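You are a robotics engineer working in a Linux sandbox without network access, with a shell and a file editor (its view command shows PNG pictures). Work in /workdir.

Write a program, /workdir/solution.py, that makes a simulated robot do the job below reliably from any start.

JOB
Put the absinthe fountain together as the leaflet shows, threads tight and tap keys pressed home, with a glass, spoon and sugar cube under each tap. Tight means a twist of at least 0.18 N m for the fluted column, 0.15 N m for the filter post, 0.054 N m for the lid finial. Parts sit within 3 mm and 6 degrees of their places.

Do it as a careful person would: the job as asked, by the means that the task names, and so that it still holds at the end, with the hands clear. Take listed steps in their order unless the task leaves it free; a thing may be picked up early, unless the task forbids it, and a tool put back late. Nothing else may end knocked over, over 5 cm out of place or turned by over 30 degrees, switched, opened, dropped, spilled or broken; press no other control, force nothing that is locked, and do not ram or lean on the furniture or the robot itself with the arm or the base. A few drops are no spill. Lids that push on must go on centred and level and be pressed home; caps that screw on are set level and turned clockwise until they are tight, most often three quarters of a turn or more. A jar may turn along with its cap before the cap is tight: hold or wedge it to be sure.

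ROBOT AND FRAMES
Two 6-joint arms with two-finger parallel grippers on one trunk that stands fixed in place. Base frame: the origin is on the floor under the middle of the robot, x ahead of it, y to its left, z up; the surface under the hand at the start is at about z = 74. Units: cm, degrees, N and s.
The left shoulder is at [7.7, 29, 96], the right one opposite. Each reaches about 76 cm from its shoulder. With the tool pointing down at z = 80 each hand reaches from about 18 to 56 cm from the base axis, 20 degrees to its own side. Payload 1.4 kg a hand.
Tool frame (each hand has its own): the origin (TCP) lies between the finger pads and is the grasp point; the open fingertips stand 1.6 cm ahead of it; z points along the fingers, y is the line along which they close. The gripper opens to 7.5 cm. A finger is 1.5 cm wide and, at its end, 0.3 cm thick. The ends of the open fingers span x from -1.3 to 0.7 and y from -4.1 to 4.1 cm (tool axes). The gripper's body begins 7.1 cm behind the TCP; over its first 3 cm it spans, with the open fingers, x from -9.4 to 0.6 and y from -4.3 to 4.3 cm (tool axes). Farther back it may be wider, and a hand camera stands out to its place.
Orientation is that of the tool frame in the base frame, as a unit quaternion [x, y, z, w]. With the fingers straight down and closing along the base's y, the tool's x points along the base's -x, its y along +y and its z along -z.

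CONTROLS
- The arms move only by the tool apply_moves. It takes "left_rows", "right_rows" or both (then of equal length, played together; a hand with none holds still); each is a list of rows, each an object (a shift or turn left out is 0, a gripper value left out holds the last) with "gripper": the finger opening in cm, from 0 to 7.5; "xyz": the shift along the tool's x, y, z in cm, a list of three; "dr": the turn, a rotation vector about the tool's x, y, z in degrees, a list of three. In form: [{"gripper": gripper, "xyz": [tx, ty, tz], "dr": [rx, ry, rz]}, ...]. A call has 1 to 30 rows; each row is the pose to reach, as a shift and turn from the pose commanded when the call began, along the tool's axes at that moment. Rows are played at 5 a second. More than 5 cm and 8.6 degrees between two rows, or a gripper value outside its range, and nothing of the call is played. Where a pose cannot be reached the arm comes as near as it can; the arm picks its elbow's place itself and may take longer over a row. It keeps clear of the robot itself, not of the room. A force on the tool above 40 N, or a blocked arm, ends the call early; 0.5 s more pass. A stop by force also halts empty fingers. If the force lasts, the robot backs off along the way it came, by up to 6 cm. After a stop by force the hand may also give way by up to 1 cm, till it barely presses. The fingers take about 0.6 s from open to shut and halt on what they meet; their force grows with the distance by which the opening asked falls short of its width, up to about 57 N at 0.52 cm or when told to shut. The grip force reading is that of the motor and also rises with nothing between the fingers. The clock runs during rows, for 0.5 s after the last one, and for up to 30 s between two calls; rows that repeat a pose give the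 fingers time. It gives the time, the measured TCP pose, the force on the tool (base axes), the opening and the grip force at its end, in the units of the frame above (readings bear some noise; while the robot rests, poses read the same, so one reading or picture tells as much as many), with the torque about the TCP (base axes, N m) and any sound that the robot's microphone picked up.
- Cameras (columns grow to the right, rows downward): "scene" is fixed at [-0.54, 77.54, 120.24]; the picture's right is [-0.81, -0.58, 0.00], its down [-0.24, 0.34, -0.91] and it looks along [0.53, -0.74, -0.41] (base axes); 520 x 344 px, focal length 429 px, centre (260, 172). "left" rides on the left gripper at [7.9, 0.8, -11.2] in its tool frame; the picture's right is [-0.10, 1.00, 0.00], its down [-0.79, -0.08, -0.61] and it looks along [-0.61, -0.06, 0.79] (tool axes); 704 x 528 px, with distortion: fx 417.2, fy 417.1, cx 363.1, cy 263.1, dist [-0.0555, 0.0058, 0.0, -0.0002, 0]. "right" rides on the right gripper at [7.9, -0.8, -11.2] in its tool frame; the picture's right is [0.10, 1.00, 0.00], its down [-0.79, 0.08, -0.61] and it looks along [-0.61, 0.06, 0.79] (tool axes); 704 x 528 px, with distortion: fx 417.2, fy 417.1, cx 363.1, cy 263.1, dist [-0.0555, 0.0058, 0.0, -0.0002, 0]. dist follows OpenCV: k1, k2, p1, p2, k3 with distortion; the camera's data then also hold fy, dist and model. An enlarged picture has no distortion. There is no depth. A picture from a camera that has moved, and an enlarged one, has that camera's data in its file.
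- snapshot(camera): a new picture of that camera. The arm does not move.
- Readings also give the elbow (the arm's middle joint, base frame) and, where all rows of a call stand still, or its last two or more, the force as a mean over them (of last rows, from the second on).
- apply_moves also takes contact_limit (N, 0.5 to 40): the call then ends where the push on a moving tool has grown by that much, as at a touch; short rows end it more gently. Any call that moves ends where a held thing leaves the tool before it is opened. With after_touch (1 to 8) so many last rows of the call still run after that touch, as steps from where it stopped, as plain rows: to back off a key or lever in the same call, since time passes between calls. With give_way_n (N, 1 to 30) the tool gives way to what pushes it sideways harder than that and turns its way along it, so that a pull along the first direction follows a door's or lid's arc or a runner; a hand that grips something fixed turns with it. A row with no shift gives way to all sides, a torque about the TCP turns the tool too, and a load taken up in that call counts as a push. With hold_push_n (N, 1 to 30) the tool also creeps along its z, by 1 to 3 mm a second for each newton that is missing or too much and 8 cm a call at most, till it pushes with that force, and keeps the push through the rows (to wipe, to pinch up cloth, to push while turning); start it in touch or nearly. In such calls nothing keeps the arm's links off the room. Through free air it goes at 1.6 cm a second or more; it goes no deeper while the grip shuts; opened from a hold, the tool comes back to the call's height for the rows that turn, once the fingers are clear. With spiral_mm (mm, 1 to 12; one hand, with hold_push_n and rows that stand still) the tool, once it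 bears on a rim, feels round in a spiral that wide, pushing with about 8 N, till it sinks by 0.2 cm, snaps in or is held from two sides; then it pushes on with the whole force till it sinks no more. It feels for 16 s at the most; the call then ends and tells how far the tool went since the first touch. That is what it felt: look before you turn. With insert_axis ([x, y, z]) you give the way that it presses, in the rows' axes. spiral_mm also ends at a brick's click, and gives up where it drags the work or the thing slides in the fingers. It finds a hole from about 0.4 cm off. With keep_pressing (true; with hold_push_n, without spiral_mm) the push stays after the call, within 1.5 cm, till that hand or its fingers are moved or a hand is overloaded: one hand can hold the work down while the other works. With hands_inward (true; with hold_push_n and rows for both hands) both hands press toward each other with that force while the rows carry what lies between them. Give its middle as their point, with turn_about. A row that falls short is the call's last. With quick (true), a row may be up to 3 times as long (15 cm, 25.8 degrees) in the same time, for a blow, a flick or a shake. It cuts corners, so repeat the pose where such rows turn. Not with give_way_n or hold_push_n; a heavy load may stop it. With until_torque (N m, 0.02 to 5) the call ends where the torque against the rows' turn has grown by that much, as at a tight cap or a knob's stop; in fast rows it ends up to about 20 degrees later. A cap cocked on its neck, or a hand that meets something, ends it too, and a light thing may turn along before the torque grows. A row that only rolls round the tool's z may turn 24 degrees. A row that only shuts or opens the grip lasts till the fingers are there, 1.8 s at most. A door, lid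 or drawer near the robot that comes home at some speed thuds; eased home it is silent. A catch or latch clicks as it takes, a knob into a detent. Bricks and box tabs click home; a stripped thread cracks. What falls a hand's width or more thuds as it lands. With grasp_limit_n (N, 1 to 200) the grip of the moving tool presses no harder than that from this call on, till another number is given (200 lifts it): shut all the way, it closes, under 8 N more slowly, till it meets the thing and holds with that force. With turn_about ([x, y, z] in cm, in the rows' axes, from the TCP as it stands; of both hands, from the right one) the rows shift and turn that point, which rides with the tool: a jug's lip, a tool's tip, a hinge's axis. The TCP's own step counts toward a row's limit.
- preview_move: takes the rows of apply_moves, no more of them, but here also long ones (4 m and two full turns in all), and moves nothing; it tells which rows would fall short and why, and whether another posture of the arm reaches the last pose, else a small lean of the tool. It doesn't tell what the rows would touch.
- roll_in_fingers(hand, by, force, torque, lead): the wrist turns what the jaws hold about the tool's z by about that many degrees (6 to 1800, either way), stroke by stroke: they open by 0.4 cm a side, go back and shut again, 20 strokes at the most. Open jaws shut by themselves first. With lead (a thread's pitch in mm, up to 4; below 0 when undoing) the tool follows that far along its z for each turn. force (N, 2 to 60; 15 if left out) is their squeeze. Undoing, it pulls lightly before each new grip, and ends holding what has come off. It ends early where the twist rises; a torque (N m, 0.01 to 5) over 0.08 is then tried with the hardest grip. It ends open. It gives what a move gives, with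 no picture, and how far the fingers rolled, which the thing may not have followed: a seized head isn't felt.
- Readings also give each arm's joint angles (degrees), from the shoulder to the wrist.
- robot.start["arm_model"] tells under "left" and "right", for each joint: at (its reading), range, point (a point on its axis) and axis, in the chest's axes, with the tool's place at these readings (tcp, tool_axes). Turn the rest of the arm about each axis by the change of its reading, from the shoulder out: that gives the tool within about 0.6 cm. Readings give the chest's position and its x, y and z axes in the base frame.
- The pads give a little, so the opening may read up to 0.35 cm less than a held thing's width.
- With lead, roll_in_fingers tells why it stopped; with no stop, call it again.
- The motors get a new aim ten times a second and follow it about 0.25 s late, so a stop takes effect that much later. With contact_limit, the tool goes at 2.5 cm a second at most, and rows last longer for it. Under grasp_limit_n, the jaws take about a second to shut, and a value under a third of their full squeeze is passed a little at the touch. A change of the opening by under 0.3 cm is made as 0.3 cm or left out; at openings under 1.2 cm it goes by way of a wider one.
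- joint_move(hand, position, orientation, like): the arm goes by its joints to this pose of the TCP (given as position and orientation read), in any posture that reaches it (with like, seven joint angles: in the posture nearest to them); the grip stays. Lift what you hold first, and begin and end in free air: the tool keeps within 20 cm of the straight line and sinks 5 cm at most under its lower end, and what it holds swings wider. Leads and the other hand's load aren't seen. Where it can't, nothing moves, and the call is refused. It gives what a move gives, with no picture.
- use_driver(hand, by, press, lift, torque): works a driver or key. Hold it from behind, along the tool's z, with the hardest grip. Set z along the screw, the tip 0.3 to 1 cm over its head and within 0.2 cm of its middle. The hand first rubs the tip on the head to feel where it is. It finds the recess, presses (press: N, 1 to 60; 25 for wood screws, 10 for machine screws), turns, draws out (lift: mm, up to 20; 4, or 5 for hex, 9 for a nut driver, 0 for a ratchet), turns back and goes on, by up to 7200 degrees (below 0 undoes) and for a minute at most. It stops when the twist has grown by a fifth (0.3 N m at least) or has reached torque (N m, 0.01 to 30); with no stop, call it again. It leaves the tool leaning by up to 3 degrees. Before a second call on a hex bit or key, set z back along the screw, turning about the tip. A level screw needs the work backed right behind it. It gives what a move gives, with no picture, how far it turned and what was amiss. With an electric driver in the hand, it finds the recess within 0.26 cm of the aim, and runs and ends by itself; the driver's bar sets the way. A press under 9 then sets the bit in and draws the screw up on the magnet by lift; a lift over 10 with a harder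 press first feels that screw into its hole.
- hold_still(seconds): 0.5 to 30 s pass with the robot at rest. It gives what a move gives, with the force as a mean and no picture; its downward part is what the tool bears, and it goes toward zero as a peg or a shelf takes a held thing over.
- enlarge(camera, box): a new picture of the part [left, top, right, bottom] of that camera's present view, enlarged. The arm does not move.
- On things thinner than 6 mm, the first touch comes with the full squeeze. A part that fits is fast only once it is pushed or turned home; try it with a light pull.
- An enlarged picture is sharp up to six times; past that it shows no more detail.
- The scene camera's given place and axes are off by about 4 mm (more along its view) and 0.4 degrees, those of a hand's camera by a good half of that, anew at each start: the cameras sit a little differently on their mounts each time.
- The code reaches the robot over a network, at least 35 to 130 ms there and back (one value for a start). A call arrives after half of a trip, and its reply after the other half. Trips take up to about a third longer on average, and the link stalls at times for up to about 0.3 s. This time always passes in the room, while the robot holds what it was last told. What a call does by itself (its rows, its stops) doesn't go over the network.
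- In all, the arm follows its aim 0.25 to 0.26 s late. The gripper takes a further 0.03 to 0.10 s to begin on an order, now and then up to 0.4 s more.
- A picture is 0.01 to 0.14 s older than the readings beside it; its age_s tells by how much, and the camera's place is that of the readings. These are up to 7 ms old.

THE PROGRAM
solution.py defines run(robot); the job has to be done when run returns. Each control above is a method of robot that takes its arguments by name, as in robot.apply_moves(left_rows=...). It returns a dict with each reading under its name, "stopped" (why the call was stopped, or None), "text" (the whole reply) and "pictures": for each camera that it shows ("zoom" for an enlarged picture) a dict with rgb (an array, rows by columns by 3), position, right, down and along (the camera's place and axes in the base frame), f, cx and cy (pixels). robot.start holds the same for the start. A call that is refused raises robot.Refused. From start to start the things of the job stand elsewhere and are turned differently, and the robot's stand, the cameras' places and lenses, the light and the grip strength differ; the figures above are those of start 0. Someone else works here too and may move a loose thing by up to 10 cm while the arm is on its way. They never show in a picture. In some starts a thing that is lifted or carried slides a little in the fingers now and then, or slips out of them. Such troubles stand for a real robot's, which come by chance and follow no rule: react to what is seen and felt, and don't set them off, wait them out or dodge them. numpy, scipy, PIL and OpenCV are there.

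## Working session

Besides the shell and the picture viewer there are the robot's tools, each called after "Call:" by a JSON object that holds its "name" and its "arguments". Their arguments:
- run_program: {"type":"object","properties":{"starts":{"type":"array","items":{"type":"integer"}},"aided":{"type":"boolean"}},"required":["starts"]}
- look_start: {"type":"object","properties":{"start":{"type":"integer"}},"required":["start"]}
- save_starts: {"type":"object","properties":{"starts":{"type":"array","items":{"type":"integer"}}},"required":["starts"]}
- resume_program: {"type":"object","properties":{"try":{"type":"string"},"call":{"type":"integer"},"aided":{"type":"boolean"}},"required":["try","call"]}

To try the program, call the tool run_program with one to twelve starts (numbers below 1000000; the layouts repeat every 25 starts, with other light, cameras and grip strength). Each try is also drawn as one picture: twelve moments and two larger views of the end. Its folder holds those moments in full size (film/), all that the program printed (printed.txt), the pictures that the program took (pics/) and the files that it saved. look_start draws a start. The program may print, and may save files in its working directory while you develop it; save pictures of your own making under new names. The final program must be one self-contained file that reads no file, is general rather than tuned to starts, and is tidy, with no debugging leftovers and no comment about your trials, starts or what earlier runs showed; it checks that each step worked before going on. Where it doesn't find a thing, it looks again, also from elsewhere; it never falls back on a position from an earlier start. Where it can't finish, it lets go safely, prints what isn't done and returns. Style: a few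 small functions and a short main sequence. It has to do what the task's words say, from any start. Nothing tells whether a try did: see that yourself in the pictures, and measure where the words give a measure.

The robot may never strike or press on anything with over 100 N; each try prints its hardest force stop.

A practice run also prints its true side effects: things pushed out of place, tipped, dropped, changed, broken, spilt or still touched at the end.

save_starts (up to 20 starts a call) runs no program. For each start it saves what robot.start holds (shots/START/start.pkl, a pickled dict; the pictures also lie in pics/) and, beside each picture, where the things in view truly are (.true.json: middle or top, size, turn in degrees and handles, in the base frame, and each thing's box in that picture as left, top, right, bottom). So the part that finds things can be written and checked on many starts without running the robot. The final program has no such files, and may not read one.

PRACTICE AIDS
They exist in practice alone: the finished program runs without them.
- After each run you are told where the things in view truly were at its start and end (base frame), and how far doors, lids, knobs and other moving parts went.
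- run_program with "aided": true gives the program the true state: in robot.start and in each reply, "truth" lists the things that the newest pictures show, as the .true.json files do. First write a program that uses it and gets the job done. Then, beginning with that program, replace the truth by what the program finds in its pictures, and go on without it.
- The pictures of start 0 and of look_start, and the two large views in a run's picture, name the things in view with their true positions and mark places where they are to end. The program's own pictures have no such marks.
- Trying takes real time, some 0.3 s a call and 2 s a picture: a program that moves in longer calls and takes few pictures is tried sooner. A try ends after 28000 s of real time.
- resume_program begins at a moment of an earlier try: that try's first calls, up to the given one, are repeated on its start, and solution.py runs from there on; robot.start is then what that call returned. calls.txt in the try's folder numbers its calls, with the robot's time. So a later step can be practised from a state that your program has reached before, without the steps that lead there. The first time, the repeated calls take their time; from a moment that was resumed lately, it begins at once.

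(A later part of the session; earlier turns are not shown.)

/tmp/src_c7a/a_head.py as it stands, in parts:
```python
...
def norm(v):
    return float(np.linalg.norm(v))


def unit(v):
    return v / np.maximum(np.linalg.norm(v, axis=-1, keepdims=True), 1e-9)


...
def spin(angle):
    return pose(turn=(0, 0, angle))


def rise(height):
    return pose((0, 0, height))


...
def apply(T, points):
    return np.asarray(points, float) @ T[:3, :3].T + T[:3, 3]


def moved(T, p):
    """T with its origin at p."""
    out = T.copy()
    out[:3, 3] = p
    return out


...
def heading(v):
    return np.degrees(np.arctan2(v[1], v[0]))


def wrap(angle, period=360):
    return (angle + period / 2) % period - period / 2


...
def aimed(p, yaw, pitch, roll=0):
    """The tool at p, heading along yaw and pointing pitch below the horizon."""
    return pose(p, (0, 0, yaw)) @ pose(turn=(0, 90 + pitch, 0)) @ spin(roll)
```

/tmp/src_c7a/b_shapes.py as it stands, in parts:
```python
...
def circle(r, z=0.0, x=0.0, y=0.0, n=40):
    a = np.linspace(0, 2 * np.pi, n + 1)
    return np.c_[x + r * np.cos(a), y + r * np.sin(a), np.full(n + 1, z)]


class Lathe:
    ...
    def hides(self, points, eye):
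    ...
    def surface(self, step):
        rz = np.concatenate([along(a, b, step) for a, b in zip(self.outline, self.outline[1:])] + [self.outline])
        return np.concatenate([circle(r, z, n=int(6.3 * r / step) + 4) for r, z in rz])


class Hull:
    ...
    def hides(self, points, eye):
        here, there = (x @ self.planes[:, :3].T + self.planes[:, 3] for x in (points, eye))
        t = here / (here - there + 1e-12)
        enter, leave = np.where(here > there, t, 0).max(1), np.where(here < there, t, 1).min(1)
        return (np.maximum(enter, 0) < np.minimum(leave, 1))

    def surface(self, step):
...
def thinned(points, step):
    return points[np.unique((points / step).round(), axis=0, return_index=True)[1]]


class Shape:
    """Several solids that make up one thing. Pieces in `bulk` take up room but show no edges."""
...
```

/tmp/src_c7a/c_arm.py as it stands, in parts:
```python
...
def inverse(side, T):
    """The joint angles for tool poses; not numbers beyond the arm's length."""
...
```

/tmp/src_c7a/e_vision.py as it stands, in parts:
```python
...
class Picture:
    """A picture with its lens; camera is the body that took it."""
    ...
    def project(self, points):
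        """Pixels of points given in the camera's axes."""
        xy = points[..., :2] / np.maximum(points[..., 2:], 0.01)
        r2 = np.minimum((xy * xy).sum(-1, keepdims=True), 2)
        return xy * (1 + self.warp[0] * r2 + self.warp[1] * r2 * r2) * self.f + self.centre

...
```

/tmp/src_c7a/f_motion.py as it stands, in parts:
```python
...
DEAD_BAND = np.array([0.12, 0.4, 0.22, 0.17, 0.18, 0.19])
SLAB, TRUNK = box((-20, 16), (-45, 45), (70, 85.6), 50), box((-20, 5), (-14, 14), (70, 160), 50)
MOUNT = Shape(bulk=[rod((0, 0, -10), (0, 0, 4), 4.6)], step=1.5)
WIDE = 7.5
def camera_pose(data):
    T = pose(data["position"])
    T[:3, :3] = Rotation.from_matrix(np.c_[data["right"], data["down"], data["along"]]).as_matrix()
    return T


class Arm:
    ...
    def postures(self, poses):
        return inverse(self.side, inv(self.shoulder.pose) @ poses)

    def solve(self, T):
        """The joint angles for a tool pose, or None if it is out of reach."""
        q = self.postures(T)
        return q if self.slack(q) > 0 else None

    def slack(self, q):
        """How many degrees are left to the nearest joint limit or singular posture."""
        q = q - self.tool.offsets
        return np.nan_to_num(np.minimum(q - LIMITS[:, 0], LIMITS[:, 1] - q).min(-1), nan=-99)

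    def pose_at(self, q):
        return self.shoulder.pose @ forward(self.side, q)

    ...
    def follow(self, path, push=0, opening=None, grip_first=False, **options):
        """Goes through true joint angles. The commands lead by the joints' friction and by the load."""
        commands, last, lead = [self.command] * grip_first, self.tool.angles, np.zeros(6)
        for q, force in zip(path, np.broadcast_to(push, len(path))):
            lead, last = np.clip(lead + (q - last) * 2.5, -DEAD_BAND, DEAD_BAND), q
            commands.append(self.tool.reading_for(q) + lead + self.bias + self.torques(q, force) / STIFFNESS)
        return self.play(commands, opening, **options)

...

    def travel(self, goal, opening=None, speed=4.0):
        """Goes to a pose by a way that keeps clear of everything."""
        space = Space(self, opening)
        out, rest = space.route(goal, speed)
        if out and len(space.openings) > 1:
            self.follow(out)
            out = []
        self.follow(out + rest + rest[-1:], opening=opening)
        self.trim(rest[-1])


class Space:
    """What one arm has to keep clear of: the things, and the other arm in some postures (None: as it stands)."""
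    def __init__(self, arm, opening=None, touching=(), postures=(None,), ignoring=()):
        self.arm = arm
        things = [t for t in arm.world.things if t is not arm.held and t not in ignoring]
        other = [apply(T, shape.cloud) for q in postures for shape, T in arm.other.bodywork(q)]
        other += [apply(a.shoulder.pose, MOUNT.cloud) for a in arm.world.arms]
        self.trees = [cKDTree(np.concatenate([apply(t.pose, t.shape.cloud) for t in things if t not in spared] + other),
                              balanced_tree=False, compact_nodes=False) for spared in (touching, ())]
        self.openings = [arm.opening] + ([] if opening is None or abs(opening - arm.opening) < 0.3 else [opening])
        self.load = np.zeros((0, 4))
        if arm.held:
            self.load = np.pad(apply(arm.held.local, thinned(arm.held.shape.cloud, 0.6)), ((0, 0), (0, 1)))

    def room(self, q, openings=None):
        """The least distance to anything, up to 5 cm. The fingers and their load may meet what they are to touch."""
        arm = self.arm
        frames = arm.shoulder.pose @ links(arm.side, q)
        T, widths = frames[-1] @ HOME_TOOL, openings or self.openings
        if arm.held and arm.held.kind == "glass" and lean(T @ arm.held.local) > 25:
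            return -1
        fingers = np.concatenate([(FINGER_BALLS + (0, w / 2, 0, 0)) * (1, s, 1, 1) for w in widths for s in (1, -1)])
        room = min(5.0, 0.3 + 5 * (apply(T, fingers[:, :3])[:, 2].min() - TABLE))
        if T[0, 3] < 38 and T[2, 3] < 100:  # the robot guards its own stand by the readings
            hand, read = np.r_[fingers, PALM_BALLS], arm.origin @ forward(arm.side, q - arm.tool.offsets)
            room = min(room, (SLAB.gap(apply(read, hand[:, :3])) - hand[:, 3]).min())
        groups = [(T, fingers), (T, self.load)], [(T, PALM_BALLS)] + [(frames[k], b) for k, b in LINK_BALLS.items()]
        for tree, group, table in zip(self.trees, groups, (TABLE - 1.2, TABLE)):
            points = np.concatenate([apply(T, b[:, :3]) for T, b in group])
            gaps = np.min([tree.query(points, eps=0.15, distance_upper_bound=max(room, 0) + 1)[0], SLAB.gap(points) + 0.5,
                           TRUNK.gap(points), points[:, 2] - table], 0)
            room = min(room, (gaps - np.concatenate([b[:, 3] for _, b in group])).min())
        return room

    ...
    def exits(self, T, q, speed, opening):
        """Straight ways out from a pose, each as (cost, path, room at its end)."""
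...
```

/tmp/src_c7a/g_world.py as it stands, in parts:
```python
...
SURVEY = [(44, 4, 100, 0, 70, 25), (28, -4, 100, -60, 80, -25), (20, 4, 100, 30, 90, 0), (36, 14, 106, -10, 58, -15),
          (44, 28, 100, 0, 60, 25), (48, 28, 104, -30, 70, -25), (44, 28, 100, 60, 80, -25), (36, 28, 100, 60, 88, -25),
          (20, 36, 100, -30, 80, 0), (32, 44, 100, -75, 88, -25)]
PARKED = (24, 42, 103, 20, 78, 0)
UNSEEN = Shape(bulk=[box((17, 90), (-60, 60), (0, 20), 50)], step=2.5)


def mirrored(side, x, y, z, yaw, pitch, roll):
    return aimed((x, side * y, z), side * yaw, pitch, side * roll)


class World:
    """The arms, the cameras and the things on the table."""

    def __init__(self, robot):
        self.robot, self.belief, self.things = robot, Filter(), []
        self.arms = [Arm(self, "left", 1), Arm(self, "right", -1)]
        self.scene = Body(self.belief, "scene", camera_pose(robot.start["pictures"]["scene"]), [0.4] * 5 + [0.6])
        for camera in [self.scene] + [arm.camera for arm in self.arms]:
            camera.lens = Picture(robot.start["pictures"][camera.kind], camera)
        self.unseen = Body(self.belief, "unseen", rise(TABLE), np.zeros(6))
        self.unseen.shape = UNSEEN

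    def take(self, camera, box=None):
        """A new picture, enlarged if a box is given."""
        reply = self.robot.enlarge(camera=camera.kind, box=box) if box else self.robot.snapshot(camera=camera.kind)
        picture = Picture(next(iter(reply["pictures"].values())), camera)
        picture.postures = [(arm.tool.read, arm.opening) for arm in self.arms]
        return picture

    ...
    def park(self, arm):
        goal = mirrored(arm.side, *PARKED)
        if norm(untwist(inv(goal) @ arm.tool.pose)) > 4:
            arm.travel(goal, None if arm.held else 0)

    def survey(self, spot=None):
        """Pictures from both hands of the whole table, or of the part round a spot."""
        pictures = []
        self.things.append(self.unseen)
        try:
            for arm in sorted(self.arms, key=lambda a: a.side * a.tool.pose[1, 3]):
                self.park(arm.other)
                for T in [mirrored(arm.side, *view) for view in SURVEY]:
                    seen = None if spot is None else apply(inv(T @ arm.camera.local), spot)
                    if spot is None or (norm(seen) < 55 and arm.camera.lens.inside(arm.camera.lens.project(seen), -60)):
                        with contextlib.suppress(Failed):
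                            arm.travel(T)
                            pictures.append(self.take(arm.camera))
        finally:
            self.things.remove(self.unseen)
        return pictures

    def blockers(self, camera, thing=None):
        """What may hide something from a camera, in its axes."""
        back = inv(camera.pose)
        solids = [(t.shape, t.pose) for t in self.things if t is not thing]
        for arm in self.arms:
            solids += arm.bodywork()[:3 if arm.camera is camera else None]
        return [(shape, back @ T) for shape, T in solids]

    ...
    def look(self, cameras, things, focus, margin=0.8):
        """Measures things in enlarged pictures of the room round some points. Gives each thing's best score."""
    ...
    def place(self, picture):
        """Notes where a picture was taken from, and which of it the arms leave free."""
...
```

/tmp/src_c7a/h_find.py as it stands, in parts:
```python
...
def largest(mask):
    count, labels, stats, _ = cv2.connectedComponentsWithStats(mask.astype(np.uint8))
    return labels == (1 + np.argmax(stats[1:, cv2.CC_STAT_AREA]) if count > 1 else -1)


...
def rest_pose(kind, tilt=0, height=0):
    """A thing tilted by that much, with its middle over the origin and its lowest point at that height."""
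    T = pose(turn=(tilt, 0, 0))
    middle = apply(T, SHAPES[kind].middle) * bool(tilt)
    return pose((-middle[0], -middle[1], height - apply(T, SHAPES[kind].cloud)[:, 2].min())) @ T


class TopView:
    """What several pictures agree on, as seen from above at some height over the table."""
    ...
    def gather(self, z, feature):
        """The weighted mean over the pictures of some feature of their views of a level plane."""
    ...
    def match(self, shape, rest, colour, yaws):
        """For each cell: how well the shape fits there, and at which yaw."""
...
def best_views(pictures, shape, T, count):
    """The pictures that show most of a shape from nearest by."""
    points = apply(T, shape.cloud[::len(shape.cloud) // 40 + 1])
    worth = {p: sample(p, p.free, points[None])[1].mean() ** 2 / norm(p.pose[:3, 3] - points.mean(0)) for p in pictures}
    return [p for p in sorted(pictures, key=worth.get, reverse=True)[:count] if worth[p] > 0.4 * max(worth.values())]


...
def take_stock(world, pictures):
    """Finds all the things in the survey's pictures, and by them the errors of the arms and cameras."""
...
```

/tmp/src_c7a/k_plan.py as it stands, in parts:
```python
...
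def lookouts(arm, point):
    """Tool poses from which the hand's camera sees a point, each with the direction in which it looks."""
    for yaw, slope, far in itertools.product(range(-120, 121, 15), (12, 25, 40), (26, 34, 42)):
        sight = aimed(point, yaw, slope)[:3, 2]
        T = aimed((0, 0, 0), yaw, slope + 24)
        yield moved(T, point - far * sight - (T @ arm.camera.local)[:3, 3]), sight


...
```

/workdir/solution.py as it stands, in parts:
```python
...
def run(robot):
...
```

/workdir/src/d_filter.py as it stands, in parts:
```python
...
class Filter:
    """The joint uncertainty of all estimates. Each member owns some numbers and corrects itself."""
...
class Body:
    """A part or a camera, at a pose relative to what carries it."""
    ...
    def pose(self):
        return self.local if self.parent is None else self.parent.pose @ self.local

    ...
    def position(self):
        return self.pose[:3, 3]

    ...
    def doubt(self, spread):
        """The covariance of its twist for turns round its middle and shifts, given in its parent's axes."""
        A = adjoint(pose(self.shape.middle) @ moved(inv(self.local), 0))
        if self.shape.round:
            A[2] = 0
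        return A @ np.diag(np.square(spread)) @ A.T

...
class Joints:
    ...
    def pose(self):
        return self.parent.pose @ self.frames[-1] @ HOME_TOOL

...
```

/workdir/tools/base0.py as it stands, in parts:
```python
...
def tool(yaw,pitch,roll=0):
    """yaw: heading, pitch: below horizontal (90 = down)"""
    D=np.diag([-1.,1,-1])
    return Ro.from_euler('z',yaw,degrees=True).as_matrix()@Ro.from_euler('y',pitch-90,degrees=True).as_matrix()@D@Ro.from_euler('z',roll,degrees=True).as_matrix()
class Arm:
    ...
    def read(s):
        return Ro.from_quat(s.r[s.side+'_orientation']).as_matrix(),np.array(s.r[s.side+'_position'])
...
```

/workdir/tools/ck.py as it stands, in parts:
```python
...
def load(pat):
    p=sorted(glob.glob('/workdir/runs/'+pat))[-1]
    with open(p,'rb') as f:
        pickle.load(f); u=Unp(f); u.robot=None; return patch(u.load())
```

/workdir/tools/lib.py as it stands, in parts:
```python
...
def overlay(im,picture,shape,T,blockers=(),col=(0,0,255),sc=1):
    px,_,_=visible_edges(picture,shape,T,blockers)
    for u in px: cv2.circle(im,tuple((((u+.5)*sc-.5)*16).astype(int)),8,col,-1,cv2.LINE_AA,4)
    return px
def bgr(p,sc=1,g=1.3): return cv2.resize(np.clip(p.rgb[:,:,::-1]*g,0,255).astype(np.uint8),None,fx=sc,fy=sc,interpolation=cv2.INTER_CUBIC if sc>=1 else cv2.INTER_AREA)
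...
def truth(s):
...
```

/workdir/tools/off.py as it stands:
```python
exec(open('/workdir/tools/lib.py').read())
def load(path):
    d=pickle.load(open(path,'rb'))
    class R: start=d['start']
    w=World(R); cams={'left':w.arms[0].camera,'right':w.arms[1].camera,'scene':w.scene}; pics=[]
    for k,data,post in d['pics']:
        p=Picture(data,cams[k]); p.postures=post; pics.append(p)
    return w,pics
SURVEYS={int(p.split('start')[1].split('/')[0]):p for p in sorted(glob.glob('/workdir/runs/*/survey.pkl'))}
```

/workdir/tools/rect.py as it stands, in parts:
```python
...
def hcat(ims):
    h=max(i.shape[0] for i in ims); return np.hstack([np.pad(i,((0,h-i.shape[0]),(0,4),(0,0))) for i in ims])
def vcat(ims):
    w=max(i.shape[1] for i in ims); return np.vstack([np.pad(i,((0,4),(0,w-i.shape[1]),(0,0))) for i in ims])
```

```bash
cd /workdir; for s in 0 1 3 6; do grep "\] stock" runs/034_start$s/log.txt | grep -oE "\('(post|finial|key|column)[^)]*\)" | tr '\n' ' '; echo; done; export OMP_NUM_THREADS=1 OPENBLAS_NUM_THREADS=1; python3 -c "
import pickle,numpy as np
for k,T in pickle.load(open('tmp/det1.pkl','rb')):
    if k in('post','finial','key'): print(k,T[:3,3].round(1))
"; ls runs/034_start1/ runs/034_start1/pics | head -40; cat tmp/surv.py
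```

```text
('post', [49.0, 26.6, 75.2], 89) ('key', [30.7, 39.7, 75.1], 106) ('finial', [65.8, -14.0, 75.2], 104) ('key', [42.1, 21.1, 75.0], 105) ('column', [35.6, 41.8, 75.8], 1) 
('post', [27.1, 2.2, 75.2], 89) ('finial', [24.3, -44.4, 75.4], 105) ('key', [56.0, 19.4, 75.1], 110) ('column', [31.8, 21.2, 75.8], 0) 
('post', [32.7, -5.9, 75.3], 90) ('finial', [23.5, 6.1, 75.3], 102) ('key', [60.0, 8.0, 75.0], 104) ('key', [36.8, 15.3, 75.1], 106) ('column', [30.6, 30.1, 75.8], 0) 
('post', [34.6, 7.9, 75.8], 96) ('finial', [51.8, -5.7, 75.3], 104) ('key', [25.7, -5.2, 75.0], 104) ('key', [35.5, 26.7, 75.1], 107) ('column', [20.3, 27.0, 75.8], 0) 
post [27.5  2.6 75.2]
key [22.8 22.3 75. ]
finial [ 25.  -44.1  75. ]
key [56.1 19.8 74.3]
runs/034_start1/:
calls.txt
ck_bowl_309.pkl
ck_column_104.pkl
ck_columndone_162.pkl
ck_crosspiece_243.pkl
ck_finial_542.pkl
ck_finialdone_595.pkl
ck_foot_78.pkl
ck_gasket_281.pkl
ck_knop_191.pkl
ck_lid_503.pkl
ck_post_332.pkl
ck_post_362.pkl
ck_postdone_470.pkl
ck_stock_48.pkl
film
film.png
log.txt
ov
pics
printed.txt
solution.py

runs/034_start1/pics:
000_left.json
000_left.png
000_right.json
000_right.png
000_scene.json
000_scene.png
006_right.json
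006_right.png
009_right.json
009_right.png
011_right.json
011_right.png
014_right.json
014_right.png
016_right.json
exec(open('/workdir/tools/lib.py').read())
st=pickle.load(open('shots/0/start.pkl','rb')); P=Picture(st['pictures']['left'],None)
T0=pose(st['left_position']); T0[:3,:3]=Rotation.from_quat(st['left_orientation']).as_matrix(); M=inv(T0)@camera_pose(st['pictures']['left'])
px=np.mgrid[0:704:8,0:528:8].transpose(1,2,0).reshape(-1,2); pts=apply(M,P.rays(px)*60)
hid=(PALM.hides(pts,M[:3,3])|FINGERS[1].hides(pts,M[:3,3])|FINGERS[-1].hides(pts,M[:3,3])).reshape(88,66); print(hid.mean())
g=np.mgrid[16:81:4,-52:53:4]; cells=np.c_[g.reshape(2,-1).T,np.full(g[0].size,76)]
hand=np.r_[FINGER_BALLS,PALM_BALLS][:,:3]
C=[]
for v in itertools.product(range(20,53,4),range(-4,45,8),(100,104,108),range(-90,61,15),(60,70,80,90),(-25,0,25)):
    T=aimed(v[:3],*v[3:]); q=inverse(1,inv(pose((6,30,96)))@T)
    if q is None or min((q-LIMITS[:,0]).min(),(LIMITS[:,1]-q).min(),q[2]-28,60-abs(q[4]-90))<7: continue
    H=apply(T,hand)
    if H[:,2].min()<97 or H[:,0].max()>58 or H[:,0].min()<8: continue
    X=apply(inv(T@M),cells); u=P.project(X); ok=P.inside(u,25)&(X[:,2]>5); i=np.clip(u/8,0,[87,65]).astype(int); ok&=~hid[i[:,0],i[:,1]]
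    d=np.linalg.norm(X,axis=1); el=((T@M)[2,3]-76)/d
    C.append((v,q,ok*np.minimum(1,42/d)**2*np.clip((el-.4)/.3,0,1)))
print(len(C)); W=np.array([c[2] for c in C]).reshape(-1,*g[0].shape); W2=W+W[:,:,::-1]; Q=np.array([c[1] for c in C])
pl=W[:,6:12,9:17].mean((1,2))
def val(S):
    cov=W2[S].sum(0); return (1-np.exp(-cov/1.8)).mean()+.012*np.linalg.slogdet(np.cov(Q[S].T)+30*np.eye(6))[1]+.1*(1-np.exp(-pl[S].sum()/2))
rng=np.random.default_rng(0); S=list(rng.integers(len(C),size=9))
for it in range(5):
    for k in range(9):
        cand=list(rng.integers(len(C),size=1500))+[S[k]]; S[k]=max(cand,key=lambda c:val(S[:k]+[c]+S[k+1:]))
    print(val(S))
for s in sorted(S,key=lambda s:Q[s][0]): print(C[s][0],Q[s].round(),pl[s].round(2))
print((W2[S].sum(0)).round().astype(int))
```

```bash
cd /workdir; export OMP_NUM_THREADS=1 OPENBLAS_NUM_THREADS=1; cat > tmp/det.py <<'E'
exec(open('/workdir/tools/off.py').read())
import sys
_seek=seek; FITS=[]
def seek(*a):
    r=_seek(*a); FITS.extend(f for _,_,f in r); return r
class Pick(pickle.Pickler):
    def persistent_id(s,o):
        if isinstance(o,Shape): return ([k for k,v in SHAPES.items() if v is o]+['none'])[0]
        if isinstance(o,type) and o.__name__=='R': return 'robot'
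World.look=lambda *a:None
for s in map(int,sys.argv[1:]):
    w,pics=load(SURVEYS[s]); t=time.time(); FITS.clear(); pics=[p for p in pics if p.camera is not w.scene][:20]
    take_stock(w,pics); tr=truth(s%25); out=''
    pl=w.things[0].pose; T0=[T for k,T in tr if k=='plinth'][0]; 
    if abs(wrap(heading(pl[:,0])-heading(T0[:,0])))>90: T0=T0@spin(180)
    C=T0@inv(pl)
    for th,fit in zip(w.things[1:],FITS):
        d=[norm((T[:3,3]-apply(C,th.position))[:2]) for k,T in tr if k==th.kind]
        if fit<.5 or d and min(d)>.8 or th.kind in('key','finial','post'): out+=' %s %.2f%s'%(th.kind[:5],fit,'/%.1f'%min(d) if d else '')
    print(s,'%.0fs'%(time.time()-t),len(w.things),out,flush=True)
    with open(f'tmp/world{s%25}.pkl','wb') as f: Pick(f).dump(w)
    ims=[]
    for th in w.things:
        if th.kind in('plinth','saucer','knop','sugar','gasket'): continue
        for p in pics: w.place(p)
        c=apply(th.pose,th.shape.middle); v=best_views(pics,th.shape,th.pose,1)
        if not v: continue
        p=v[0]; u=p.project(apply(inv(p.pose),c)); r=min(300,int(th.shape.radius*1.25*p.f/norm(p.pose[:3,3]-c))); sc=130/(2*r)
        im=bgr(p,sc); overlay(im,p,th.shape,inv(p.pose)@th.pose,sc=sc); ims.append(cv2.getRectSubPix(im,(130,130),tuple(map(float,u*sc))))
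    cv2.imwrite(f'tmp/det{s}.png',vcat([hcat(ims[:8]),hcat(ims[8:])]))
E
python3 -c "
exec(open('/workdir/tools/off.py').read()); print(sorted(SURVEYS))"
(python3 tmp/det.py 0 1 2 3 4 5 6 7 8 34 > tmp/p1.txt 2>&1 &  python3 tmp/det.py 10 11 12 13 14 15 16 42 18 19 > tmp/p2.txt 2>&1; wait); cat tmp/p1.txt tmp/p2.txt
```

```text
[0, 1, 2, 3, 4, 5, 6, 7, 8, 10, 11, 12, 13, 14, 15, 16, 18, 19, 34, 42]
0 28s 24  leafl 0.49 rest 0.34 stand 0.43 cross 0.42/0.1 post 0.52 sauce 0.44/0.2 sugar 0.46/0.1 sugar 0.48/0.1 glass 0.40/0.1 glass 0.37/0.1 finia 0.38 key 0.31 key 0.33 colum 0.50/0.1
1 30s 24  rest 0.40 stand 0.48 cross 0.49/0.3 post 0.48 sugar 0.45/0.5 glass 0.46/0.2 glass 0.45/0.3 finia 0.47 key 0.41 key 0.36
2 28s 24  leafl 0.39 rest 0.43 stand 0.44 cross 0.47/0.2 post 0.44 glass 0.47/0.1 glass 0.43/0.1 finia 0.45 key 0.40 key 0.36 lid 0.46/0.3
3 27s 24  rest 0.33 stand 0.46 cross 0.40/0.2 post 0.39 sauce 0.48/0.1 sugar 0.41/0.1 glass 0.39/0.1 glass 0.35/0.2 finia 0.50 key 0.30 key 0.32 foot 0.46/0.2
4 27s 24  rest 0.39 stand 0.50 cross 0.48/0.1 post 0.40 sugar 0.49/0.0 glass 0.49/0.1 glass 0.43/0.1 key 0.45 finia 0.43 key 0.32
5 27s 24  rest 0.36 cross 0.48/0.2 post 0.50 sugar 0.50/0.1 glass 0.44/0.1 glass 0.42/0.0 key 0.43 finia 0.41 key 0.32
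6 35s 24  leafl 0.47 rest 0.36 stand 0.44 cross 0.28/0.1 post 0.25 sugar 0.44/0.1 glass 0.44/0.2 glass 0.39/0.3 key 0.40 finia 0.48 key 0.34
7 26s 24  leafl 0.47 rest 0.39 stand 0.47 cross 0.45/0.2 post 0.31 sauce 0.49/0.2 sugar 0.41/0.1 glass 0.49/0.2 glass 0.46/0.2 finia 0.48 key 0.44 key 0.32
8 26s 24  leafl 0.44 rest 0.35 stand 0.41 cross 0.50/0.3 post 0.56 glass 0.47/0.1 glass 0.46/0.2 finia 0.50 key 0.38 key 0.31
34 26s 24  rest 0.40 stand 0.38 cross 0.48/0.1 post 0.51 sauce 0.49/0.2 glass 0.47/0.2 glass 0.42/0.3 finia 0.45 key 0.34 key 0.35
10 35s 24  rest 0.39 stand 0.46 cross 0.45/0.3 post 0.48 sugar 0.43/0.2 glass 0.38/0.1 glass 0.37/0.2 finia 0.45 key 0.35 key 0.33
11 31s 24  leafl 0.32 rest 0.37 stand 0.45 cross 0.48/0.3 post 0.46 sugar 0.49/0.2 glass 0.48/0.3 glass 0.45/0.2 finia 0.56 key 0.47 key 0.37
12 25s 24  leafl 0.46 rest 0.39 stand 0.47 cross 0.47/0.3 post 0.52 glass 0.48/0.0 glass 0.44/0.2 finia 0.47 key 0.38 key 0.33
13 37s 24  leafl 0.49 rest 0.35 stand 0.46 cross 0.48/0.3 post 0.50 sugar 0.48/0.1 glass 0.43/0.0 glass 0.42/0.3 finia 0.52 key 0.44 key 0.34 colum 0.47/0.3
14 29s 24  rest 0.29 stand 0.48 cross 0.47/0.1 post 0.53 glass 0.47/0.1 glass 0.43/0.3 key 0.52 finia 0.53 key 0.41
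15 35s 24  rest 0.34 stand 0.44 post 0.43 sugar 0.46/0.1 glass 0.47/0.2 glass 0.44/0.2 finia 0.56 key 0.39 key 0.31 lid 0.49/0.3 colum 0.29/50.8
16 28s 24  leafl 0.50 rest 0.37 cross 0.45/0.2 post 0.52 sugar 0.46/0.1 glass 0.44/0.3 glass 0.42/0.1 finia 0.54 key 0.37 key 0.31
42 25s 24  rest 0.37 stand 0.49 cross 0.41/0.2 post 0.45 sauce 0.47/0.1 sugar 0.44/0.1 sugar 0.49/0.1 glass 0.44/0.2 glass 0.42/0.1 finia 0.46 key 0.38 key 0.37 colum 0.45/0.1
18 26s 24  leafl 0.40 rest 0.37 stand 0.48 cross 0.45/0.2 post 0.49 sugar 0.47/0.1 sugar 0.46/0.1 glass 0.44/0.0 glass 0.39/0.2 finia 0.39 key 0.36 key 0.36
19 27s 24  rest 0.37 stand 0.45 cross 0.50/0.1 post 0.46 sugar 0.49/0.1 glass 0.47/0.1 glass 0.44/0.1 finia 0.40 key 0.34 key 0.33
```

```bash
cd /workdir; export OMP_NUM_THREADS=1 OPENBLAS_NUM_THREADS=1; cat runs/034_start1/pics/006_right.json | tr -d ' \n'; echo; ls runs/034_start1/pics | grep png | head -30 | tr '\n' ' '; echo; cat runs/034_start{0,1,3}/log.txt | grep "  see" | awk '{k=$4" "($3=="scene"?"scene":"hand"); n[k]++; v[k]=v[k]" "$5} END{for(k in n) print k, v[k]}' | python3 -c "
import sys,numpy as np
for l in sorted(sys.stdin):
    p=l.split(); v=np.array(p[2:],float); print(p[0],p[1],len(v),np.percentile(v,[0,10,50,90]).round(2))"
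```

```text
{"position":[33.6,-7.99,108.31],"right":[-0.4744,0.8635,-0.1713],"down":[0.4208,0.3934,0.8175],"along":[0.7732,0.3157,-0.55],"f":417.2,"cx":363.1,"cy":263.1,"fy":417.1,"dist":[-0.0555,0.0058,0.0,-0.0002,0],"model":"radial","age_s":0.02}
000_left.png 000_right.png 000_scene.png 006_right.png 009_right.png 011_right.png 014_right.png 016_right.png 018_right.png 021_right.png 024_right.png 028_right.png 030_right.png 034_left.png 037_left.png 039_left.png 042_left.png 044_left.png 046_left.png 049_left.png 051_left.png 055_left.png 058_left.png 059_zoom.png 065_zoom.png 068_zoom.png 076_zoom.png 079_zoom.png 080_zoom.png 081_zoom.png 
bowl hand 49 [0.31 0.44 0.66 0.8 ]
bowl scene 6 [0.49 0.5  0.62 0.75]
column hand 226 [0.   0.   0.55 0.75]
column scene 17 [0.18 0.24 0.44 0.61]
crosspiece hand 48 [0.35 0.42 0.56 0.64]
crosspiece scene 4 [0.4  0.4  0.43 0.53]
finial hand 43 [0.41 0.57 0.69 0.77]
finial scene 2 [0.36 0.37 0.4  0.43]
foot hand 37 [0.45 0.52 0.57 0.62]
foot scene 3 [0.   0.1  0.51 0.53]
gasket hand 35 [0.77 0.78 0.82 0.86]
gasket scene 3 [0.67 0.67 0.68 0.75]
glass hand 12 [0.34 0.39 0.46 0.52]
key hand 18 [0.16 0.27 0.66 0.75]
key scene 1 [0.43 0.43 0.43 0.43]
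knop hand 33 [0.2  0.46 0.63 0.7 ]
knop scene 3 [0.38 0.39 0.41 0.55]
lid hand 64 [0.   0.39 0.51 0.78]
lid scene 5 [0.35 0.37 0.43 0.5 ]
plinth hand 76 [0.   0.49 0.64 0.77]
plinth scene 8 [0.61 0.62 0.65 0.68]
post hand 98 [0.32 0.52 0.62 0.72]
post scene 3 [0.5  0.51 0.55 0.6 ]
sugar hand 6 [0.72 0.72 0.75 0.78]
```

```bash
cd /workdir; export OMP_NUM_THREADS=1 OPENBLAS_NUM_THREADS=1; cat >> tools/off.py <<'E'
def load_run(run):
    st=json.load(open(f'/workdir/runs/{run}/pics/000_left.json')); s=int(run.split('start')[1])
    class R: start=pickle.load(open(f'/workdir/shots/{s}/start.pkl','rb'))
    w=World(R); pics=[]
    for f in [f for f in sorted(glob.glob(f'/workdir/runs/{run}/pics/*.png')) if 'zoom' not in f and '/000_' not in f][:20]:
        d=json.load(open(f[:-3]+'json')); d['rgb']=cv2.imread(f)[:,:,::-1].copy(); arm=w.arms['right' in f]
        p=Picture(d,arm.camera); q=inverse(arm.side,inv(arm.origin)@camera_pose(d)@inv(arm.camera.local))
        p.postures=[(q if a is arm else inverse(a.side,inv(a.origin)@mirrored(a.side,*PARKED)),0) for a in w.arms]; pics.append(p)
    return w,pics
E
cat > tmp/k1.py <<'E'
exec(open('/workdir/tools/off.py').read())
World.look=lambda *a:None
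_c=candidates; V={}
def candidates(view,kind,allowed,count):
    r=_c(view,kind,allowed,count)
    if kind in('key','finial'):
        print(kind,[(round(float(s),2),T[:2,3].round(1).tolist()) for s,T in r[::12]])
        sc,_=view.match(SHAPES[kind],rest_pose(kind,104),'warm',range(0,360,15)); V[kind]=sc; V['al']=allowed; V['v']=view
    return r
w,pics=load_run('034_start1'); take_stock(w,pics)
print([(t.kind,t.position.round(1)) for t in w.things if t.kind in('key','finial','post')])
v=V['v']; rgb=np.exp(v.gather(.9,lambda i:i))*90
im=np.clip(rgb[...,::-1],0,255).astype(np.uint8); sc=np.clip(V['key']*400,0,255).astype(np.uint8)
cv2.imwrite('tmp/a.png',np.concatenate([im,np.dstack([sc,sc,np.where(V['al'],sc,120)])],0)[::-1,::-1].astype(np.uint8))
E
python3 tmp/k1.py
```

```text
key [(0.65, [56.1, 19.7]), (0.59, [25.9, -41.7])]
finial [(0.58, [24.7, -44.5]), (0.45, [55.5, 18.5]), (0.33, [26.5, 3.4])]
[('post', array([27.3,  2.2, 75.3])), ('finial', array([ 24.6, -44.3,  75.4])), ('key', array([55.9, 19.6, 75. ]))]
```

View /workdir/tmp/a.png

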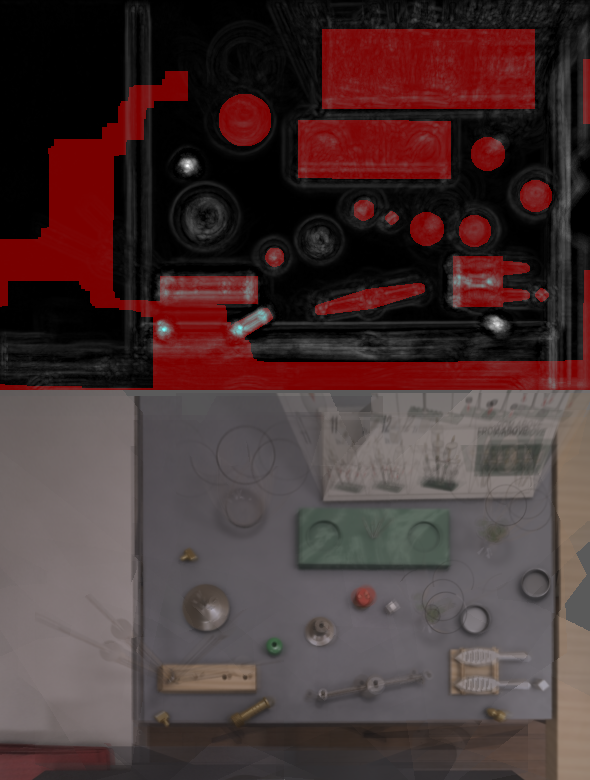

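```bash
cd /workdir; export OMP_NUM_THREADS=1 OPENBLAS_NUM_THREADS=1; cat > tmp/k2.py <<'E'
exec(open('/workdir/tools/off.py').read())
World.look=lambda *a:None
class Stop(Exception): pass
def table(v):
    bare=largest(cv2.erode(v.colours['grey'],np.ones((5,5)))>.3); y,x,h,wd=cv2.boundingRect(bare.astype(np.uint8))
    rgb=np.exp(v.gather(.9,lambda i:i))*90; im=np.clip(rgb[...,::-1],0,255).astype(np.uint8).copy(); im[bare,0]=200
    cv2.rectangle(im,(y,x),(y+h,x+wd),(0,0,255),2); IM.append(cv2.resize(im[::-1,::-1],None,fx=.5,fy=.5,interpolation=cv2.INTER_AREA)); raise Stop
TopView.table=table; IM=[]
for s in sys.argv[2:]:
    w,pics=load_run(s) if '_' in s else load(SURVEYS[int(s)])
    try: take_stock(w,[p for p in pics if p.camera is not w.scene][:20])
    except Stop: cv2.putText(IM[-1],s,(3,14),0,.5,(0,255,255))
cv2.imwrite(sys.argv[1],vcat([hcat(IM[i:i+4]) for i in range(0,12,4)]))
E
(python3 tmp/k2.py tmp/a.png 0 1 2 3 4 5 6 7 8 34 034_start1 034_start6 & python3 tmp/k2.py tmp/b.png 10 11 12 13 14 15 16 42 18 19 034_start0 034_start3; wait); python3 -c "
import cv2,numpy as np; cv2.imwrite('tmp/a.png',np.concatenate([cv2.imread('tmp/a.png'),cv2.imread('tmp/b.png')]))"
```

```text
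(no output)
```

View /workdir/tmp/a.png

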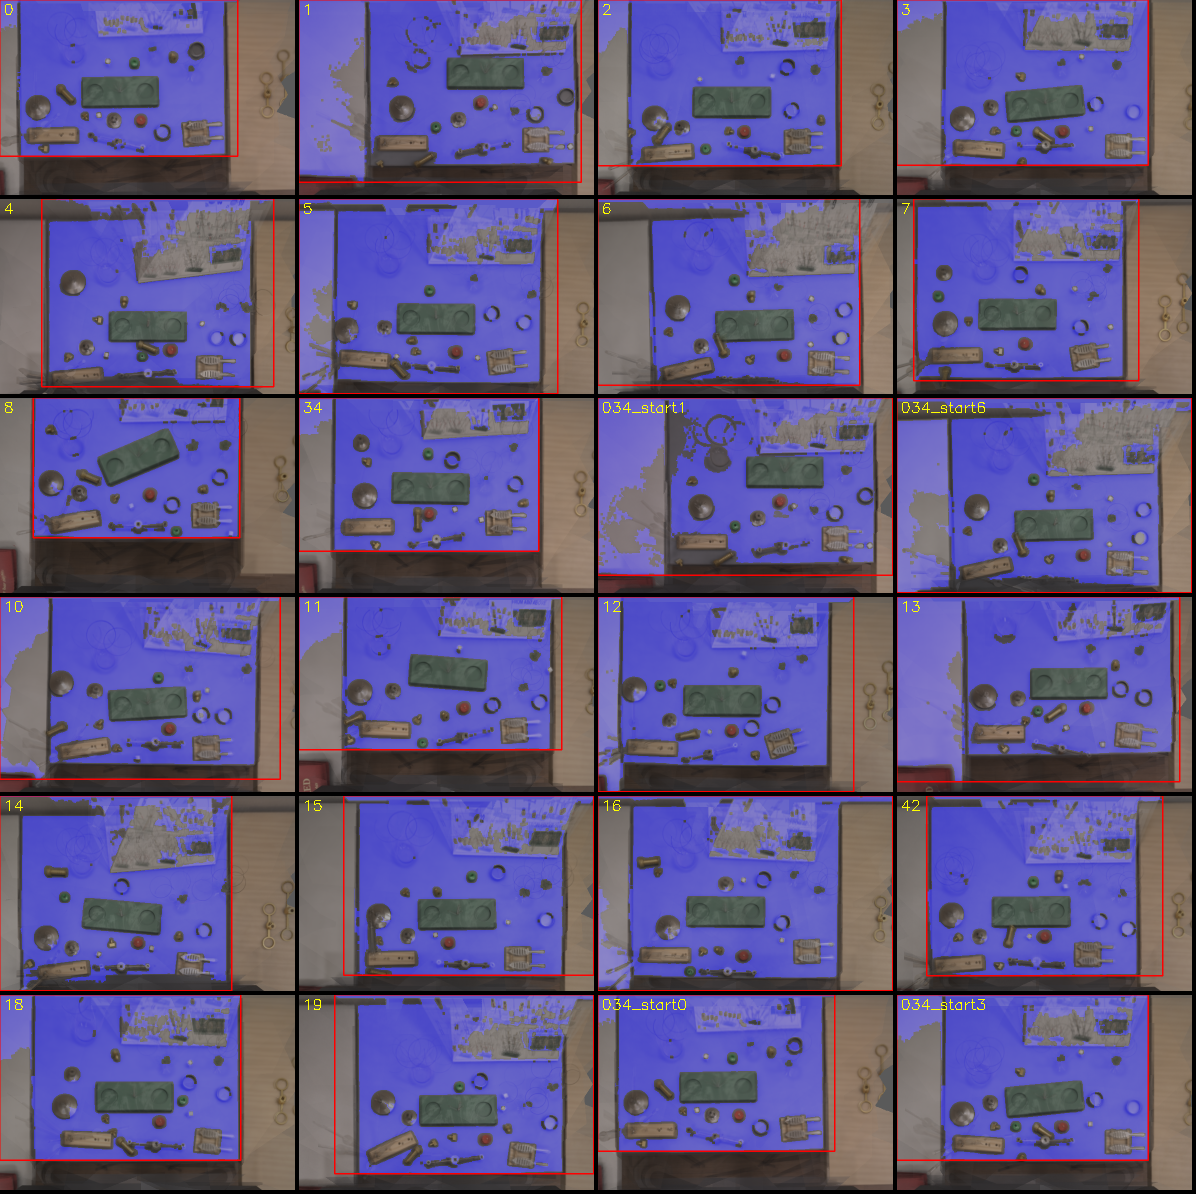

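```bash
cd /workdir; export OMP_NUM_THREADS=1 OPENBLAS_NUM_THREADS=1; cat > tmp/cy.py <<'E'
exec(open('/workdir/tools/lib.py').read())
for run in sys.argv[1:]:
  out=[]
  for f in sorted(glob.glob(f'runs/{run}/ov/*.pkl')):
    d=pickle.load(open(f,'rb')); k,T,sc,oth,arms=d['fits'][-1]; al=oth+[(k,T)]
    X=[T for k,T in al if k=='crosspiece'][0]; P=[T for k,T in al if k=='plinth'][0]; R=inv(P)@X
    if norm(R[:2,3])>.5 or abs(R[2,3]-16.2)>.3: continue
    p=Picture(dict(rgb=cv2.imdecode(d['jpg'],1),f=d['f'],cx=d['centre'][0]+.5,cy=d['centre'][1]+.5,dist=d['warp']),None)
    fit=Fit(p,SHAPES['crosspiece'],X,np.diag(np.square([.2,.2,3,.05,.05,.05])),[(SHAPES[k],T) for k,T in al if k!='crosspiece'])
    if fit.score>.4 and fit.weight[2,2]>1: out.append('%s:%.1f'%(f[-8:-4],wrap(heading((inv(P)@fit.pose)[:3,0]),180)))
  print(run,' '.join(out))
E
python3 tmp/cy.py 034_start0 034_start1 034_start3; grep -E "^\[(54[0-9]|550)\]" runs/034_start0/log.txt | cut -c1-150; sed -n '538,552p' runs/034_start0/calls.txt | tr '\n' ';'
```

```text
034_start0 0321:0.2 0336:-0.3 0337:0.2 0338:-0.2 0344:-0.2 0345:0.2 0351:-0.3 0352:0.2 0358:0.1 0359:0.2 0361:-0.3 0362:0.2 0368:0.2 0369:0.2 0383:-0.1 0384:0.2 0385:-0.1 0391:0.1 0392:0.1 0394:0.1 0395:0.3 0445:0.2 0446:-0.0 0459:-0.0 0472:0.8 0483:0.4 0494:0.6 0505:0.7 0516:0.7 0527:0.6 0538:0.6 0543:-0.6
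034_start1 0241:0.4 0242:0.0 0257:0.6 0258:0.1 0259:0.1 0265:0.7 0266:0.1 0272:0.7 0273:0.1 0279:-1.4 0280:4.0 0296:-0.2
034_start3 0245:1.3 0246:0.4 0261:-0.9 0262:-0.1 0263:0.2 0266:-0.9 0267:-0.1 0273:3.9 0274:-0.1 0279:0.1 0288:-0.0 0289:-0.0 0290:-0.1 0292:-0.1 0293:0.0 0306:-1.0 0349:1.0 0350:-3.5 0351:-1.1 0357:-1.5 0364:-1.2 0365:-4.5 0369:-1.5 0370:-4.5 0397:-2.1 0419:-2.1 0430:-1.7 0452:-2.4 0463:-2.9 0603:-3.7 0605:-1.8 0608:-3.5 0617:0.5 0625:-5.6 0626:-1.5 0629:-2.3 0635:-2.4 0636:-1.9
[540] TEXT stopped in row 8 (left hand): the torque grew by the amount asked; the commanded pose is now the measured one
[541] stroke Tz 42 h 0.047
[542]   see right column 0.00 n=0 shift [0. 0. 0.] turn 0.0
[542]   see right post 0.57 n=140 shift [-0.03  0.   -0.02] turn 0.1
[543]   see left column 0.00 n=0 shift [0. 0. 0.] turn 0.0
[543]   see left post 0.51 n=223 shift [-0.02 -0.03  0.04] turn 0.3
[546] stroke Tz 18 h 0.032
[549] grip left (3.39,) -> 3.39 0.0N
[550] slide left miss [ 0.06 -0.03  0.17] 0.3deg (0.7,) F[-3.4  1.1 -1.7]
[550] off post [-0.21 -0.05  0.   -0.   -0.03  0.03]
538 1010.7 s enlarge;539 1012.6 s apply_moves;540 1017.1 s apply_moves;541 1019.9 s apply_moves;542 1019.9 s enlarge;543 1020.1 s enlarge;544 1021.8 s apply_moves;545 1023.4 s apply_moves;546 1025.3 s apply_moves;547 1027.9 s apply_moves;548 1028.7 s apply_moves;549 1029.7 s apply_moves;550 1031.6 s apply_moves;551 1032.7 s hold_still;552 1035.0 s apply_moves;
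```

```bash
cd /workdir
python3 - <<'E'
def sub(f,a,b):
    s=open(f).read(); assert a in s,(f,a); open(f,'w').write(s.replace(a,b))
def cut(f,a,b,new):
    s=open(f).read(); i=s.index(a); j=s.index(b,i) if b else len(s); open(f,'w').write(s[:i]+new+s[j:])
# ---- motion
sub('src/f_motion.py','SLAB, TRUNK = box((-20, 16), (-45, 45), (70, 85.6), 50), box((-20, 5), (-14, 14), (70, 160), 50)\n',
 'SLAB, TRUNK = box((-20, 16), (-45, 45), (78.5, 85.6), 50), box((-20, 5), (-14, 14), (70, 160), 50)\nUNSEEN = thinned(box((17, 90), (-60, 60), (TABLE, TABLE + 20), 50).surface(2.5), 2)\n')
sub('src/f_motion.py','''        other += [apply(a.shoulder.pose, MOUNT.cloud) for a in arm.world.arms]
''','''        other += [apply(a.shoulder.pose, MOUNT.cloud) for a in arm.world.arms] + [UNSEEN] * arm.world.wary
''')
sub('src/f_motion.py','(SLAB.gap(apply(read, hand[:, :3])) - hand[:, 3]).min())','SLAB.gap(apply(read, hand[:, :3])).min() - 0.7)')
sub('src/f_motion.py','''    def travel(self, goal''','''    def soar(self):
        """Takes the hand as high as it gets on a straight way."""
        ways = [path for _, path, _ in Space(self).exits(self.tool.pose, self.tool.angles, 4, self.opening)]
        self.follow(max(ways, key=lambda path: self.pose_at(path[-1])[2, 3]))

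    def travel(self, goal''')
# ---- world
sub('src/g_world.py','''UNSEEN = Shape(bulk=[box((17, 90), (-60, 60), (0, 20), 50)], step=2.5)
''','')
sub('src/g_world.py','''class World:''','''def lookouts(arm, point, slopes, distances):
    """Tool poses in reach from which the hand's camera looks at a point."""
    poses = []
    for yaw, slope, far in itertools.product(range(-120, 121, 15), slopes, distances):
        T = aimed((0, 0, 0), yaw, slope + 24)
        poses.append(moved(T, point - far * aimed(point, yaw, slope)[:3, 2] - (T @ arm.camera.local)[:3, 3]))
    return np.array(poses)[arm.slack(arm.postures(np.array(poses))) > 2]


def sight(camera, T, point, solids):
    """How well a camera at T would see the room round a point, past some solids; and in which direction it would look."""
    (column, row), spots = camera.lens.project(apply(inv(T), point)), point + circle(1.2, n=8)[:-1]
    hidden = np.any([shape.hides(apply(inv(X), spots), apply(inv(X), T[:3, 3])) for shape, X in solids], 0)
    ray = point - T[:3, 3]
    return (1 - hidden.mean()) * (30 / norm(ray)) ** 0.4 * (40 < column < 660 and 40 < row < 260), unit(ray)


class World:''')
sub('src/g_world.py','self.robot, self.belief, self.things = robot, Filter(), []','self.robot, self.belief, self.things, self.wary = robot, Filter(), [], False')
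sub('src/g_world.py','''        self.unseen = Body(self.belief, "unseen", rise(TABLE), np.zeros(6))
        self.unseen.shape = UNSEEN
''','')
cut('src/g_world.py','    def survey(self','    def blockers','''    @contextlib.contextmanager
    def aloft(self):
        """Keeps the hands above all things, while their places are in doubt."""
        for arm in sorted(self.arms, key=lambda a: a.side * a.tool.pose[1, 3]):
            arm.soar()
            self.park(arm)
        self.wary = True
        try:
            yield
        finally:
            self.wary = False

    def survey(self, jitter=0):
        """Pictures of the whole table from both hands."""
        pictures = []
        for arm in self.arms:
            self.park(arm.other)
            for view in SURVEY:
                with contextlib.suppress(Failed):
                    arm.travel(mirrored(arm.side, *(view + jitter * RNG.normal(0, (2, 2, 0.5, 6, 2, 6)))))
                    pictures.append(self.take(arm.camera))
        return pictures

    def circle_round(self, thing, point, count):
        """Takes the hands to places from which they look at a point from different sides. Yields each one's camera."""
        solids, views = [(t.shape, t.pose) for t in self.things if t is not thing], []
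        for arm in self.arms:
            space = Space(arm, postures=())
            for T in lookouts(arm, point, (15, 28, 40, 52, 64), (32, 40, 48, 56)):
                if space.room(arm.solve(T)) > 2:
                    worth, ray = sight(arm.camera, T @ arm.camera.local, point, solids)
                    views.append([worth * (0.1 - ray[2]) ** 2 * RNG.uniform(0.8, 1), ray, arm, T])
        for _ in range(3 * count if views else 0):
            _, ray, arm, T = max(views, key=lambda view: view[0])
            for view in views:
                view[0] *= min(1, 0.05 + 1.5 * norm(view[1] - ray))
            try:
                if Space(arm, postures=()).room(arm.solve(T)) > Space(arm).room(arm.solve(T)) or self.hidden(arm.other, T, point):
                    self.park(arm.other)
                arm.travel(T, 0)
            except Failed:
                continue
            yield arm.camera
            count -= 1
            if count == 0:
                return

''')
E
sed -n '/def circle_round/,/def blockers/p' src/g_world.py | head -5
```

```text
    def circle_round(self, thing, point, count):
        """Takes the hands to places from which they look at a point from different sides. Yields each one's camera."""
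        solids, views = [(t.shape, t.pose) for t in self.things if t is not thing], []
        for arm in self.arms:
            space = Space(arm, postures=())
```

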